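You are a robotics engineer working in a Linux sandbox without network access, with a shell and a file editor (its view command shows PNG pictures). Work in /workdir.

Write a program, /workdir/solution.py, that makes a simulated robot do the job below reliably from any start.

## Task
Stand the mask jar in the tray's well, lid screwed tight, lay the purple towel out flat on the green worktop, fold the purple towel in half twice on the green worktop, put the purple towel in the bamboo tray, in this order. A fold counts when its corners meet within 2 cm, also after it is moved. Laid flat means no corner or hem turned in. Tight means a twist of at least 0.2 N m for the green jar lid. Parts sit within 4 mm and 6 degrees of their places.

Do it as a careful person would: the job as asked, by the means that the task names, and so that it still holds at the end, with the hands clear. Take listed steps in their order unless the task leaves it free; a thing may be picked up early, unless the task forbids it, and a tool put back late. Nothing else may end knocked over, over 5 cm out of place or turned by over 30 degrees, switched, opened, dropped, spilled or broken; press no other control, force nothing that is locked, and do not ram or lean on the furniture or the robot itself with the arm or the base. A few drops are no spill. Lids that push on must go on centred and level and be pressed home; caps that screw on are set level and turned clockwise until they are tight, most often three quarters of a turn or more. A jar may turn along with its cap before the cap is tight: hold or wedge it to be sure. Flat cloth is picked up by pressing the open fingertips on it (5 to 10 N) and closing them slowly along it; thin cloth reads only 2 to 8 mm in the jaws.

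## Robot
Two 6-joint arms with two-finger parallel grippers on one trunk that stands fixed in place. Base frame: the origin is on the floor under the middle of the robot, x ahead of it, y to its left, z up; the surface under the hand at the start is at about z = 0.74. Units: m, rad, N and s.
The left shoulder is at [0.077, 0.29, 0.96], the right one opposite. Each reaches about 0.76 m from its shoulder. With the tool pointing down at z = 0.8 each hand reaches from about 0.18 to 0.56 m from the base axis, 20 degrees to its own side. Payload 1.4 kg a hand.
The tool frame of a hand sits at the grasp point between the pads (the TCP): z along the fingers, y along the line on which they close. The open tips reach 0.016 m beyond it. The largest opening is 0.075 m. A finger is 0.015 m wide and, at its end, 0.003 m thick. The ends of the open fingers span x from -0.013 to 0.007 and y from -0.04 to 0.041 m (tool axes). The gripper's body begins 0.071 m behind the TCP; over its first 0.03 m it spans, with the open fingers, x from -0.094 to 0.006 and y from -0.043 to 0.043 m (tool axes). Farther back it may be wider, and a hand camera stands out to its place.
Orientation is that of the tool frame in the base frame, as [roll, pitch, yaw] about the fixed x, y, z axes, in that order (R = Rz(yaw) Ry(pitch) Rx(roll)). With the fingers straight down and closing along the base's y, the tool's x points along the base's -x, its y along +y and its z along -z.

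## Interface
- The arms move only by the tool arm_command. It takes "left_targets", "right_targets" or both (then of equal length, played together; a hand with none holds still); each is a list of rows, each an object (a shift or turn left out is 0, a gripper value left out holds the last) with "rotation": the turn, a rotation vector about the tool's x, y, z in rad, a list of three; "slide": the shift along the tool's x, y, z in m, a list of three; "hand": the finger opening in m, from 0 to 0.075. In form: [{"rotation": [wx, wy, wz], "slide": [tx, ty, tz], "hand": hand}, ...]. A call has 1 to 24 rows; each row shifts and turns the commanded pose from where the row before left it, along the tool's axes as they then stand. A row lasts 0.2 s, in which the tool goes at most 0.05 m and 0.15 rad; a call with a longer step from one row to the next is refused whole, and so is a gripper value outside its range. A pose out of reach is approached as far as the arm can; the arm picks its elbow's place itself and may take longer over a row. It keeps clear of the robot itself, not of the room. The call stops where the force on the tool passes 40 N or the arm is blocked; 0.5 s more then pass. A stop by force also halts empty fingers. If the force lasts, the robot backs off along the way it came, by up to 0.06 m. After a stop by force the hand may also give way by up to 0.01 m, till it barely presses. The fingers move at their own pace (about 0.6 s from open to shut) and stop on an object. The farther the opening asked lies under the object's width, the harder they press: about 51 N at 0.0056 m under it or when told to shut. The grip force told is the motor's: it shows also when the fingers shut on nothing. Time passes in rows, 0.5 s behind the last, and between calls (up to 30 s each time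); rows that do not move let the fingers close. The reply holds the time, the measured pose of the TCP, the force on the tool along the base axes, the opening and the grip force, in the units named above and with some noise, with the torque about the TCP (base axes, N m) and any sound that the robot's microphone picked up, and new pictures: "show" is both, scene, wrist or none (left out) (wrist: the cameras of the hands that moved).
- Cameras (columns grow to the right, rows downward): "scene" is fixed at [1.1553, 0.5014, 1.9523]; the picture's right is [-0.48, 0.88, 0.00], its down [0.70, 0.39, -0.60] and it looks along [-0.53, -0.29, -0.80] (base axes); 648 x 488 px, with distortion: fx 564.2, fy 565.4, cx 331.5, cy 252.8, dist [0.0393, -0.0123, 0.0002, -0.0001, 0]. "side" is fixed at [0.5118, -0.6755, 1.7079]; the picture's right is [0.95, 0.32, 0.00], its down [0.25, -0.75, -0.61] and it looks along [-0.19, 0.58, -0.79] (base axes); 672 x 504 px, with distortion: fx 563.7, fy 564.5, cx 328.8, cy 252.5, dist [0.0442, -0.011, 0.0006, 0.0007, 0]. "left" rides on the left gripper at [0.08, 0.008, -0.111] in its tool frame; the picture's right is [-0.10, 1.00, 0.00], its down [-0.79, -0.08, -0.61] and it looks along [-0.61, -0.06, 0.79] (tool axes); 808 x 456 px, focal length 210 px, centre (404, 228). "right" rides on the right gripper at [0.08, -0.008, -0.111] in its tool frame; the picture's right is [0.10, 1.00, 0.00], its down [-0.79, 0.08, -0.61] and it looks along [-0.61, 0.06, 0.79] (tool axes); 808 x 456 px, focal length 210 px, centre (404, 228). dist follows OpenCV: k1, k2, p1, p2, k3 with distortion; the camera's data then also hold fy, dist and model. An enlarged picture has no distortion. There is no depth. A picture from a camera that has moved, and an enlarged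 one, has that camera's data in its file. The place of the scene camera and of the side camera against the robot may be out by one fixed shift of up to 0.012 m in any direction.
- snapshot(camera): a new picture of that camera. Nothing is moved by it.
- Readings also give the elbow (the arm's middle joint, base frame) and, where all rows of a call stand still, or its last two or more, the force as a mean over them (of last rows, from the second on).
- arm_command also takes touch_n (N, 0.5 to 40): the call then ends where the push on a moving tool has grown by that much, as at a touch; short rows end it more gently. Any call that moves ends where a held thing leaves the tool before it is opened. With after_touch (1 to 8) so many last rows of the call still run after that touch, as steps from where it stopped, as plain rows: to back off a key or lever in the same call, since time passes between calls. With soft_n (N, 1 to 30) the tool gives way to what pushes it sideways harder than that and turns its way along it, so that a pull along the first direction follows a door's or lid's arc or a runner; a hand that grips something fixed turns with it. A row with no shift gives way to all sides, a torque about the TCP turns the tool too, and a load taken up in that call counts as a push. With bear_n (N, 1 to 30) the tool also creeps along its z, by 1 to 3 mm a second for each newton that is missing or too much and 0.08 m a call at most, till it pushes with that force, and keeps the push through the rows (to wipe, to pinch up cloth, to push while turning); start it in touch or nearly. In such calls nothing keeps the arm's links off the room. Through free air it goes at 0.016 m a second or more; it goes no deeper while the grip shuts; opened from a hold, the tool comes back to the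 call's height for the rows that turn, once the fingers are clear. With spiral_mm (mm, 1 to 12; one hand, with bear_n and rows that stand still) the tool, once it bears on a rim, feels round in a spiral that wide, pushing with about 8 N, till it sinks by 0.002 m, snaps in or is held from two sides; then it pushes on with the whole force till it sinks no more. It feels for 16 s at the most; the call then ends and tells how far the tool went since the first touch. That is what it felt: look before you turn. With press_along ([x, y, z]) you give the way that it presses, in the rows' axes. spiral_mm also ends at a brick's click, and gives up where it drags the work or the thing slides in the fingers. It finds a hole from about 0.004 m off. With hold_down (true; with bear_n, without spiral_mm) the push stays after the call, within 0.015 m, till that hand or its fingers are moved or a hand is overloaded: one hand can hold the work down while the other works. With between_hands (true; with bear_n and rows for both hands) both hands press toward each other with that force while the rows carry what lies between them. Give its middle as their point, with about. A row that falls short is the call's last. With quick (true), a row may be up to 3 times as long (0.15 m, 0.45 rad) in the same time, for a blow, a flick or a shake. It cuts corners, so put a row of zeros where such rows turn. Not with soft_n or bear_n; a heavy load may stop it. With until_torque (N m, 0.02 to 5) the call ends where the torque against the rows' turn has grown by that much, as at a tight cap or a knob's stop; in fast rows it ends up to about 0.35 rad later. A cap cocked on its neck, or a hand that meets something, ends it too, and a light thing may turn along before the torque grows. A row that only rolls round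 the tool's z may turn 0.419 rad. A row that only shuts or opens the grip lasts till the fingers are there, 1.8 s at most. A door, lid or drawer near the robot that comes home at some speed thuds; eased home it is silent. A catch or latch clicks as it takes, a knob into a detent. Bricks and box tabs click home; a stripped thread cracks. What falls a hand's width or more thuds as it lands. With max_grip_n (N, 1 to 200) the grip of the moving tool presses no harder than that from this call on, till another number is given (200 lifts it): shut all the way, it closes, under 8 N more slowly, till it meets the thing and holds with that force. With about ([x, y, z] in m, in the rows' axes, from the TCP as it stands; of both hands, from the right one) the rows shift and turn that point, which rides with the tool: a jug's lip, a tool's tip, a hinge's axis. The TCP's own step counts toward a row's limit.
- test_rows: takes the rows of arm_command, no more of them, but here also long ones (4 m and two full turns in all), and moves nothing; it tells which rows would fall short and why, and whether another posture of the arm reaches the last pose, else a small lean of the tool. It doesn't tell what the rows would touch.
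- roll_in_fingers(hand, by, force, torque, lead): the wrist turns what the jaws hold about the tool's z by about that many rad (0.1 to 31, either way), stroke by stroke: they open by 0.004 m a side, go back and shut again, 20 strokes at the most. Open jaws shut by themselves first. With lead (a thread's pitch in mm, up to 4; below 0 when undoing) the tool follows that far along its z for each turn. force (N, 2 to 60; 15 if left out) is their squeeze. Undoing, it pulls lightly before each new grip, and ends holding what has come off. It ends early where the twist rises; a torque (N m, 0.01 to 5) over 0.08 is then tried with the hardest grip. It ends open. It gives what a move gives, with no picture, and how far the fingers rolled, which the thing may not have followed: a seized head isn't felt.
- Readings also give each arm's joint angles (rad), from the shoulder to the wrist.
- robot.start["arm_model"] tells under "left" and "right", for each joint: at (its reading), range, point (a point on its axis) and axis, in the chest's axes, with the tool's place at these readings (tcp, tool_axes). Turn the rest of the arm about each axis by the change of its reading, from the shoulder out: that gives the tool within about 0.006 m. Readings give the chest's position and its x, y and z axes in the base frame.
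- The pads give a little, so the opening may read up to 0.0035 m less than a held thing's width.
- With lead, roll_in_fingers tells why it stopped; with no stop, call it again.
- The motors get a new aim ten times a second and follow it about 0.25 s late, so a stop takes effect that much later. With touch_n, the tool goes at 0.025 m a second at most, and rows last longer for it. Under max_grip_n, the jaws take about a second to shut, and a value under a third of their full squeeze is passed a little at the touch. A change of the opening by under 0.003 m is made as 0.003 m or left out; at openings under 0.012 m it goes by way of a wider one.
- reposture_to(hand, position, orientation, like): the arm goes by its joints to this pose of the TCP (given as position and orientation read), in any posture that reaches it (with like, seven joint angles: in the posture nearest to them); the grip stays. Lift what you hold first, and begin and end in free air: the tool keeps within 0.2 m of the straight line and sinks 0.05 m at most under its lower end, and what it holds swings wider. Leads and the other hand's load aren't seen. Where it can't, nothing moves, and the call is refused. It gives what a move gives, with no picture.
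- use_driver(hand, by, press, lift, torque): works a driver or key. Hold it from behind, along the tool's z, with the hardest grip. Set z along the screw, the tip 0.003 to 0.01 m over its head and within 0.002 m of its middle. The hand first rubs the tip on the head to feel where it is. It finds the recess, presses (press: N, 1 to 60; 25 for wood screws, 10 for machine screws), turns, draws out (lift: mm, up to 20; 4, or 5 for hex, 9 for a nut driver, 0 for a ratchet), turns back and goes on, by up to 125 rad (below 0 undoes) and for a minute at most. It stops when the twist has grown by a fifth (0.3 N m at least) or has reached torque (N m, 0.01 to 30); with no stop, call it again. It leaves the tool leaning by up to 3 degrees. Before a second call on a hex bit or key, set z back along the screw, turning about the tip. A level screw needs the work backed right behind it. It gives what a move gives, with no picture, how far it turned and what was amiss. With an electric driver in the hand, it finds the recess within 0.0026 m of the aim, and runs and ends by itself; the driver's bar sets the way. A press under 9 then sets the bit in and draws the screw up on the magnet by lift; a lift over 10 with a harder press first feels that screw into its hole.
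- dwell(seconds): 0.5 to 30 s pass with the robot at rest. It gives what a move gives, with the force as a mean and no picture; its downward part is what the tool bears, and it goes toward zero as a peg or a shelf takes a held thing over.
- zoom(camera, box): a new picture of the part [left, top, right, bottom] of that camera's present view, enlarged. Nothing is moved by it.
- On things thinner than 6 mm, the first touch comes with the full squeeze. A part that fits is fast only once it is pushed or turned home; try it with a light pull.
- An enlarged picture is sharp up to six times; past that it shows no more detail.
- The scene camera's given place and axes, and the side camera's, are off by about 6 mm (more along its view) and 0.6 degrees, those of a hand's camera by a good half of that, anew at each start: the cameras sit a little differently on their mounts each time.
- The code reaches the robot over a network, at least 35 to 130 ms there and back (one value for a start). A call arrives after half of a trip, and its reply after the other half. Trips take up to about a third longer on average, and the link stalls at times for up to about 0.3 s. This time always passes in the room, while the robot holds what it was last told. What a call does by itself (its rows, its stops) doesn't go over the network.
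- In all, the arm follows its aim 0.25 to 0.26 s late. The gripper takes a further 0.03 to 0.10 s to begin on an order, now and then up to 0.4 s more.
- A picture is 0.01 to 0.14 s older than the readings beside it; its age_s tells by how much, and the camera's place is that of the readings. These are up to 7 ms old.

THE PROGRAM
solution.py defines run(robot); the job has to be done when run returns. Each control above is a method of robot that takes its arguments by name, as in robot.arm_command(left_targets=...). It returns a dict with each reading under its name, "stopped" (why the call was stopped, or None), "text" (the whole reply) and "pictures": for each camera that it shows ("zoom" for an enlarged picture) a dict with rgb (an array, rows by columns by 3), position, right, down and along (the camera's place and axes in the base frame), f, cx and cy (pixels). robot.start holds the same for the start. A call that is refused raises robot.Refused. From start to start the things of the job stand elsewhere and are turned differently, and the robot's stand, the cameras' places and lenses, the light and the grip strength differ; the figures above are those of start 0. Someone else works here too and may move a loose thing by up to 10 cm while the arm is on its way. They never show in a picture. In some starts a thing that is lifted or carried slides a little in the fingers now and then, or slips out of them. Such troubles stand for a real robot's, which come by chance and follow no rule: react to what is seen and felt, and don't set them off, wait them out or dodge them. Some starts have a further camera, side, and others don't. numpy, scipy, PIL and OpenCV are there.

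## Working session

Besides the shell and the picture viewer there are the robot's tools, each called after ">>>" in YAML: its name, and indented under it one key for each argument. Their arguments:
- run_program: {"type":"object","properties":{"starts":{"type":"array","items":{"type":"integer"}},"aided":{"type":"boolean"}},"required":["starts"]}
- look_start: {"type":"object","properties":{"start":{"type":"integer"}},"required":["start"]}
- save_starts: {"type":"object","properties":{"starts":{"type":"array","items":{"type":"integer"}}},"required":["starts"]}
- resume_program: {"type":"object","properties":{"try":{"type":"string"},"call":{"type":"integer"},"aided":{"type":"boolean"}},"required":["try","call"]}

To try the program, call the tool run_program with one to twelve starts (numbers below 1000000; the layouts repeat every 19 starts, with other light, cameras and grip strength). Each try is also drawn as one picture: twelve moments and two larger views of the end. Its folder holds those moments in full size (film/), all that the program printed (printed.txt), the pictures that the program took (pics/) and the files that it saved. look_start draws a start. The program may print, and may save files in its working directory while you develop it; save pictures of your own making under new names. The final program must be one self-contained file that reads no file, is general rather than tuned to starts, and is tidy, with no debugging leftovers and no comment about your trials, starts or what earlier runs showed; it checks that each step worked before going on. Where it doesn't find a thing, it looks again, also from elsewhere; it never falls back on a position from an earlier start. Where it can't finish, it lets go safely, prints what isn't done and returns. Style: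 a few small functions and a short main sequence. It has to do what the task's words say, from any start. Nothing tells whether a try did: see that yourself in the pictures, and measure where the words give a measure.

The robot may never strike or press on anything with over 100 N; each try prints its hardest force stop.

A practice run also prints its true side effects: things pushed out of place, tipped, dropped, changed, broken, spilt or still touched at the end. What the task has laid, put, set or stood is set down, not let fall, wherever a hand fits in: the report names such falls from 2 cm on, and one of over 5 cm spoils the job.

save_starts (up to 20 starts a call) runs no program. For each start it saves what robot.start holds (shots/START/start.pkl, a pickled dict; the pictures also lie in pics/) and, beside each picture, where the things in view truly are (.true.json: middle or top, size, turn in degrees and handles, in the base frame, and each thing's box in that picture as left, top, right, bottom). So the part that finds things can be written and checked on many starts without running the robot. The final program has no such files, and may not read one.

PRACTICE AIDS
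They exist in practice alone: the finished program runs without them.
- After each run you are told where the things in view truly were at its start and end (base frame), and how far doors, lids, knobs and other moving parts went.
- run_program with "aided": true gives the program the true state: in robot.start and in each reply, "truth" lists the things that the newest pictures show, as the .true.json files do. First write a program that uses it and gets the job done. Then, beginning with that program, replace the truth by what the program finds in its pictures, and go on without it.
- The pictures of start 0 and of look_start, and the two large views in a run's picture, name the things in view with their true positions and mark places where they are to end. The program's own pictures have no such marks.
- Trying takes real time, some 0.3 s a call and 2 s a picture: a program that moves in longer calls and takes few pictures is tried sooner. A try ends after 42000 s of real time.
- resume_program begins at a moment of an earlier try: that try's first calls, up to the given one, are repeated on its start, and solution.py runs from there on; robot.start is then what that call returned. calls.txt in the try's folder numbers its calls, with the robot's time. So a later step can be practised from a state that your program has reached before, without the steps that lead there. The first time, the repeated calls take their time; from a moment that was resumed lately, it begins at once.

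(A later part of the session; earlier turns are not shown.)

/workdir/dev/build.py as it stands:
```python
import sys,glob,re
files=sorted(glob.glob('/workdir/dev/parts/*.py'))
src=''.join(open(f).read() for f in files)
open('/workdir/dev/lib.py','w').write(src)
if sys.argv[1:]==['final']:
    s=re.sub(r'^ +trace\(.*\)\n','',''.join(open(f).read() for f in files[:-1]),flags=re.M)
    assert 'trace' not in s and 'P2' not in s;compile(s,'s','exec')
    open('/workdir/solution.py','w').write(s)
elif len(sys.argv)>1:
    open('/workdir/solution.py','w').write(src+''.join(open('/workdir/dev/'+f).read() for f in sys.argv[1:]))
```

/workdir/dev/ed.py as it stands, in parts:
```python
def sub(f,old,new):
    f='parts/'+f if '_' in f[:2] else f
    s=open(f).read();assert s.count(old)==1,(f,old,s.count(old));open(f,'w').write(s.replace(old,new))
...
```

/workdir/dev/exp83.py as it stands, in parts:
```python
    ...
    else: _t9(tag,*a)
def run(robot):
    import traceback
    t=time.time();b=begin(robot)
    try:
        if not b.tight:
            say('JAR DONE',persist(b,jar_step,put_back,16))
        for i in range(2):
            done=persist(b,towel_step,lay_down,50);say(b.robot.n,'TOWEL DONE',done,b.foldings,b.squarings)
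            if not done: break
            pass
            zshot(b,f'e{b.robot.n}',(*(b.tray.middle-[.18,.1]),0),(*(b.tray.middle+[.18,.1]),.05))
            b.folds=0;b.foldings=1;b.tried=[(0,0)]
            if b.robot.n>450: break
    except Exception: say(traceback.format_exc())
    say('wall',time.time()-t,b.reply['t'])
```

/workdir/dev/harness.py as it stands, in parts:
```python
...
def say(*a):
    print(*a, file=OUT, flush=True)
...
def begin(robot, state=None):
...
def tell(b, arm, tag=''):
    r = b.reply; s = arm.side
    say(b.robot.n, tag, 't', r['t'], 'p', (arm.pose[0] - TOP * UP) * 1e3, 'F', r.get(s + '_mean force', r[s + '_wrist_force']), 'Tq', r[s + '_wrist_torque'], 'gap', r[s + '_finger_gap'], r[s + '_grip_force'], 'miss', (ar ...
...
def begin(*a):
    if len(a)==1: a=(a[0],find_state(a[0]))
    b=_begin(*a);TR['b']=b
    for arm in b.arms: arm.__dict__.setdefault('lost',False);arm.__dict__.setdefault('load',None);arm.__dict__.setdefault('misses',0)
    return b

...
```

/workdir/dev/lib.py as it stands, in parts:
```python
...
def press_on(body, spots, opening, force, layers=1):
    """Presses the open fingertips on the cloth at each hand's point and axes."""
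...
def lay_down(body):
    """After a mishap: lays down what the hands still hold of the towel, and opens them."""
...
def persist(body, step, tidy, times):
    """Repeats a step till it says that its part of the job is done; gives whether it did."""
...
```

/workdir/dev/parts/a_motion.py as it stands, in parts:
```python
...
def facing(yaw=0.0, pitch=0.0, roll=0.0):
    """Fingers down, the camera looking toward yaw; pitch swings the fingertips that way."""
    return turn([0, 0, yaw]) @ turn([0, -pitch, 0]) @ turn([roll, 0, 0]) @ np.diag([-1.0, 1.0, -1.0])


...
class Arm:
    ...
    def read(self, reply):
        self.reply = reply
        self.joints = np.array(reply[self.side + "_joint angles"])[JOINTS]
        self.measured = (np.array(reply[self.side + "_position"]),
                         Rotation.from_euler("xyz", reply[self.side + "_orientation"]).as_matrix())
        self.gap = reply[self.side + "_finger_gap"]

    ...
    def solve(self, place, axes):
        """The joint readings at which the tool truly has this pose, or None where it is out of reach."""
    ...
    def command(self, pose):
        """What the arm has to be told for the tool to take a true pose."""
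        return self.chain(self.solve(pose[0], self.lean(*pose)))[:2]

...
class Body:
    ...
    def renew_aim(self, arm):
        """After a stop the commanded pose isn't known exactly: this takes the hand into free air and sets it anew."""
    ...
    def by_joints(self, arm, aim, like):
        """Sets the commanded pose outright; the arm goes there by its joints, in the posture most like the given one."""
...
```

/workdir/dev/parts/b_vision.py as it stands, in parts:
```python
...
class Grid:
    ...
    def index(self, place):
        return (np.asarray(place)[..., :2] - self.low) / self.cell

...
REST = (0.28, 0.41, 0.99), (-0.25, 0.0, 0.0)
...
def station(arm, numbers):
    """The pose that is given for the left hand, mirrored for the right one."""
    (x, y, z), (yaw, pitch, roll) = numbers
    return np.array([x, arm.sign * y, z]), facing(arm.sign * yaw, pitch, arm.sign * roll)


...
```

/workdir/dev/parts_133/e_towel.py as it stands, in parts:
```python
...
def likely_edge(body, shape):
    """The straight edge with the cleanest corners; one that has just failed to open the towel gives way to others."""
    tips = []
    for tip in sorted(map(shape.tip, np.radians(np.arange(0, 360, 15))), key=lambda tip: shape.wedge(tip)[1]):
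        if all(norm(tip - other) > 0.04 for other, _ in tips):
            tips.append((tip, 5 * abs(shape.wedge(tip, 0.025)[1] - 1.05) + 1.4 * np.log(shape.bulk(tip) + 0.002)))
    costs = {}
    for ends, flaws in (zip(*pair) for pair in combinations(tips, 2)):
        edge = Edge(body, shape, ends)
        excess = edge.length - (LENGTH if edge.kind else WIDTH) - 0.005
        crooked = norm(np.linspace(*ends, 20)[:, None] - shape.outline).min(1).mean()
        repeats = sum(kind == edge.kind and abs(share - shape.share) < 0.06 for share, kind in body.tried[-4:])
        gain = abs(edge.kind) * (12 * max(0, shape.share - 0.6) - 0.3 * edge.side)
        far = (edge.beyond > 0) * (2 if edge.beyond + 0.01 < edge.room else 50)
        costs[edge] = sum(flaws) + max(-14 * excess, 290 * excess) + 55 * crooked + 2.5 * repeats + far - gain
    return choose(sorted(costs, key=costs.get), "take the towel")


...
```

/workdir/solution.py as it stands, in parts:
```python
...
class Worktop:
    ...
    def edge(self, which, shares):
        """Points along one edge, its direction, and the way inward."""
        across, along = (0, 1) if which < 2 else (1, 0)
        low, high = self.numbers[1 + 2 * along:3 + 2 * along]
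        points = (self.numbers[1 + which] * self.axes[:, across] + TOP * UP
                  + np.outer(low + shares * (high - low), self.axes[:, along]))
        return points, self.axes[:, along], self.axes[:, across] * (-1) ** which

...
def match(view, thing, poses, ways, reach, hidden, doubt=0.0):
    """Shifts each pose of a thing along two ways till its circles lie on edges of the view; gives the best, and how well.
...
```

```bash
cd /workdir/dev; python3 - <<'E'
s=open('exp83.py').read()
s=s[:s.index('def run(robot):')]+'''def run(robot):
    import traceback
    b=begin(robot);b.searching=False;b.views=[]
    for k,v in dict(foldings=1,squarings=0).items(): b.__dict__.setdefault(k,v)
    try:
        for direct in (False,True):
            try: press_on(b,{b.left:(np.array([.293,-.2014]),facing(3.01,-.4))},.045,8)
            except Failed as e: say(b.robot.n,'as expected:',e)
            tell(b,b.left,'there')
            if direct:
                goal=station(b.left,REST);b.renew_aim(b.left);tell(b,b.left,'renewed');b.by_joints(b.left,b.left.command(goal),b.left.solve(*goal))
            else: lay_down(b)
            tell(b,b.left,'back');say('lost',b.left.lost,b.left.joints)
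        done=persist(b,towel_step,lay_down,50);say(b.robot.n,'TOWEL DONE',done,b.foldings,b.squarings)
    except Exception: say(traceback.format_exc())
'''
open('exp84.py','w').write(s)
E
python3 build.py harness.py exp84.py
```

```text
(no output)
```

>>> resume_program:
  try: "133_start332"
  call: 434
  aided: true

```text
start 332: the program ran to its end; ended at 1662 s after 493 calls; force stops 0; side effects: none; picture: runs/135_start332/film.png
truly, at the start (base frame, m): mask jar middle [0.371, 0.307, 0.764], turned 146.0 degrees; green jar lid middle [0.294, 0.088, 0.747], turned -149.0 degrees; purple towel middle [0.428, 0.023, 0.763], its own corners [[0.337, -0.041, 0.743], [0.503, -0.078, 0.743], [0.504, 0.11, 0.756], [0.35, -0.041, 0.781]], 26% lying open; green worktop top [0.485, -0.062, 0.74], turned -90.0 degrees; tray top [0.351, -0.397, 0.745], turned -90.0 degrees; bamboo tray middle [0.387, -0.397, 0.753], turned -90.0 degrees
truly, at the end (base frame, m): mask jar middle [0.52, -0.398, 0.769], turned 100.0 degrees; green jar lid middle [0.52, -0.398, 0.79], turned -53.0 degrees; purple towel middle [0.358, -0.377, 0.758], its own corners [[0.257, -0.31, 0.765], [0.245, -0.317, 0.76], [0.256, -0.321, 0.754], [0.26, -0.31, 0.751]], 27% lying open; green worktop top [0.485, -0.062, 0.74], turned -90.0 degrees; tray top [0.351, -0.398, 0.745], turned -90.0 degrees; compact lid middle [0.355, 0.52, 0.814], turned to -0.0 degrees (shut 0.0, open 115.0); blush compact middle [0.355, 0.52, 0.805], turned -90.0 degrees; tester wipe middle [0.454, 0.467, 0.804], its own corners [[0.423, 0.5, 0.803], [0.425, 0.44, 0.803], [0.485, 0.434, 0.803], [0.483, 0.494, 0.803]], 100% lying open; stray mascara middle [0.445, 0.58, 0.86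], turned 0.0 degrees; bamboo tray middle [0.387, -0.398, 0.753], turned -90.0 degrees; tester brush middle [0.388, 0.637, 0.808], turned 86.0 degrees; tester brush middle [0.388, 0.677, 0.808], turned 86.0 degrees; pink scent flask middle [0.325, -0.683, 0.774], turned -85.0 degrees; glass cloth middle [0.588, 0.538, 0.803], its own corners [[0.509, 0.61, 0.804], [0.517, 0.462, 0.803], [0.664, 0.467, 0.803], [0.656, 0.615, 0.803]], 100% lying open; atomiser pump middle [0.475, -0.703, 0.782], turned -90.0 degrees; purple scent flask middle [0.341, -0.753, 0.774], turned -87.0 degrees
truly, parts that move: compact lid turns from 0 (shut) to 115 (open) degrees: -0 at the start, -0 to -0 on the way, -0 at the end
Trying again: the towel was lost on the way
Trying again: the right hand can't reach [0.3 0.2 0.8]
Trying again: a hand was stopped on its way
Trying again: a hand was stopped on its way
Trying again: the fingers missed the towel
Trying again: the towel was not found
The fold is not true: the towel is spread out again.
```

```bash
cd /workdir/dev; python3 build.py final; head -16 ../runs/135*/dev.txt | cut -c1-230; grep "FAILED\|DONE\|strip\|stair\|meet" ../runs/135*/dev.txt | cut -c1-160
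```

```text
from /workdir/runs/133_start332/state_434.pkl
  ! 436 arm_command ["left hand out of reach, approached as far as the arm can: row 2 (row 2: the arm would meet the robot's body; short by 0.008 m and 0.0 rad)"]
436 as expected: a hand was stopped on its way
436 there t 747.0 p [ 289.7 -199.1   55.4] F [-0.6, 3.5, 0.8] Tq [0.02, 0.02, -0.05] gap 0.0445 0.0 miss [0. 0. 0.]
445 back t 760.6 p [280.8 408.9 250.2] F [-1.8, -1.6, -0.8] Tq [0.04, -0.04, -0.01] gap 0.0746 0.1 miss [ 0.9 -1.2  0.4]
lost False [-0.3  0.   1.7  1.3  1.6 -0.7]
  ! 447 arm_command ["left hand out of reach, approached as far as the arm can: row 2 (row 2: the arm would meet the robot's body; short by 0.01 m and 0.0 rad)"]
447 as expected: a hand was stopped on its way
447 there t 767.1 p [ 289.2 -201.    61.4] F [0.5, -1.5, 0.5] Tq [0.0, 0.02, 0.01] gap 0.0445 0.1 miss [0. 0. 0.]
449 renewed t 769.0 p [ 289.8 -199.8   86.3] F [0.5, -1.4, -0.7] Tq [-0.03, -0.03, 0.03] gap 0.0445 0.0 miss [ 0.6  1.  -3.8]
450 back t 770.9 p [282.2 411.9 249.7] F [2.7, 1.1, 0.6] Tq [0.04, 0.0, 0.0] gap 0.0445 0.0 miss [ 2.3  1.8 -0.2]
lost False [-0.3  0.   1.7  1.3  1.6 -0.7]
455 shape 0.551 [[451 -144 3] [284 -239 3] [481 145 3] [292 240 3]] open 0.55 top 32
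455 edge 0.19 2.09 -1.00 -0.01259
455 grip [ 293.  -201.4] 2.41
461 pinch l [302 -212 25] [0.39 -0.03 -3.09] Fz 8.1 gap 2.9
  ! 436 arm_command ["left hand out of reach, approached as far as the arm can: row 2 (row 2: the arm would meet the robot's body; short by 0.008 m and 0.0 rad)
  ! 447 arm_command ["left hand out of reach, approached as far as the arm can: row 2 (row 2: the arm would meet the robot's body; short by 0.01 m and 0.0 rad)"
  ! 462 arm_command ["left hand out of reach, approached as far as the arm can: row 1 (row 1: the arm would meet the robot's body; short by 0.016 m and 0.0 rad)
462 FAILED the towel was lost on the way
484 FAILED the right hand can't reach [0.3 0.2 0.8]
  ! 509 arm_command ['left hand out of reach, approached as far as the arm can: row 8 (row 8: the arm would meet the other arm; short by 0.008 m and 0.035 rad)'
  ! 514 arm_command ['left hand out of reach, approached as far as the arm can: row 3 (row 3: the arm would meet the other arm; short by 0.01 m and 0.017 rad)']
  ! 519 arm_command ['left hand out of reach, approached as far as the arm can: row 2 (row 2: the arm would meet the other arm; short by 0.011 m and 0.0 rad)']
519 FAILED a hand was stopped on its way
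  ! 542 arm_command ['right hand out of reach, approached as far as the arm can: row 6 (row 6: the arm would meet the other arm; short by 0.019 m and 0.07 rad)'
  ! 547 arm_command ['right hand out of reach, approached as far as the arm can: row 4 (row 4: the arm would meet the other arm; short by 0.02 m and 0.035 rad)'
  ! 552 arm_command ['right hand out of reach, approached as far as the arm can: row 4 (row 4: the arm would meet the other arm; short by 0.019 m and 0.017 rad)
552 FAILED a hand was stopped on its way
576 FAILED the fingers missed the towel
602 FAILED the towel was not found
761 strip [15. 17.] 22.4 true [12. 15. 11.] 19.2
846 strip [4. 8.] 9.4 true [ 1.  9. 16.] 9.1
891 meet 0.01087 0.0108 0.003268 0.61
924 stair [-14.  -9.] 16 11.5
927 TOWEL DONE True 3 1
```

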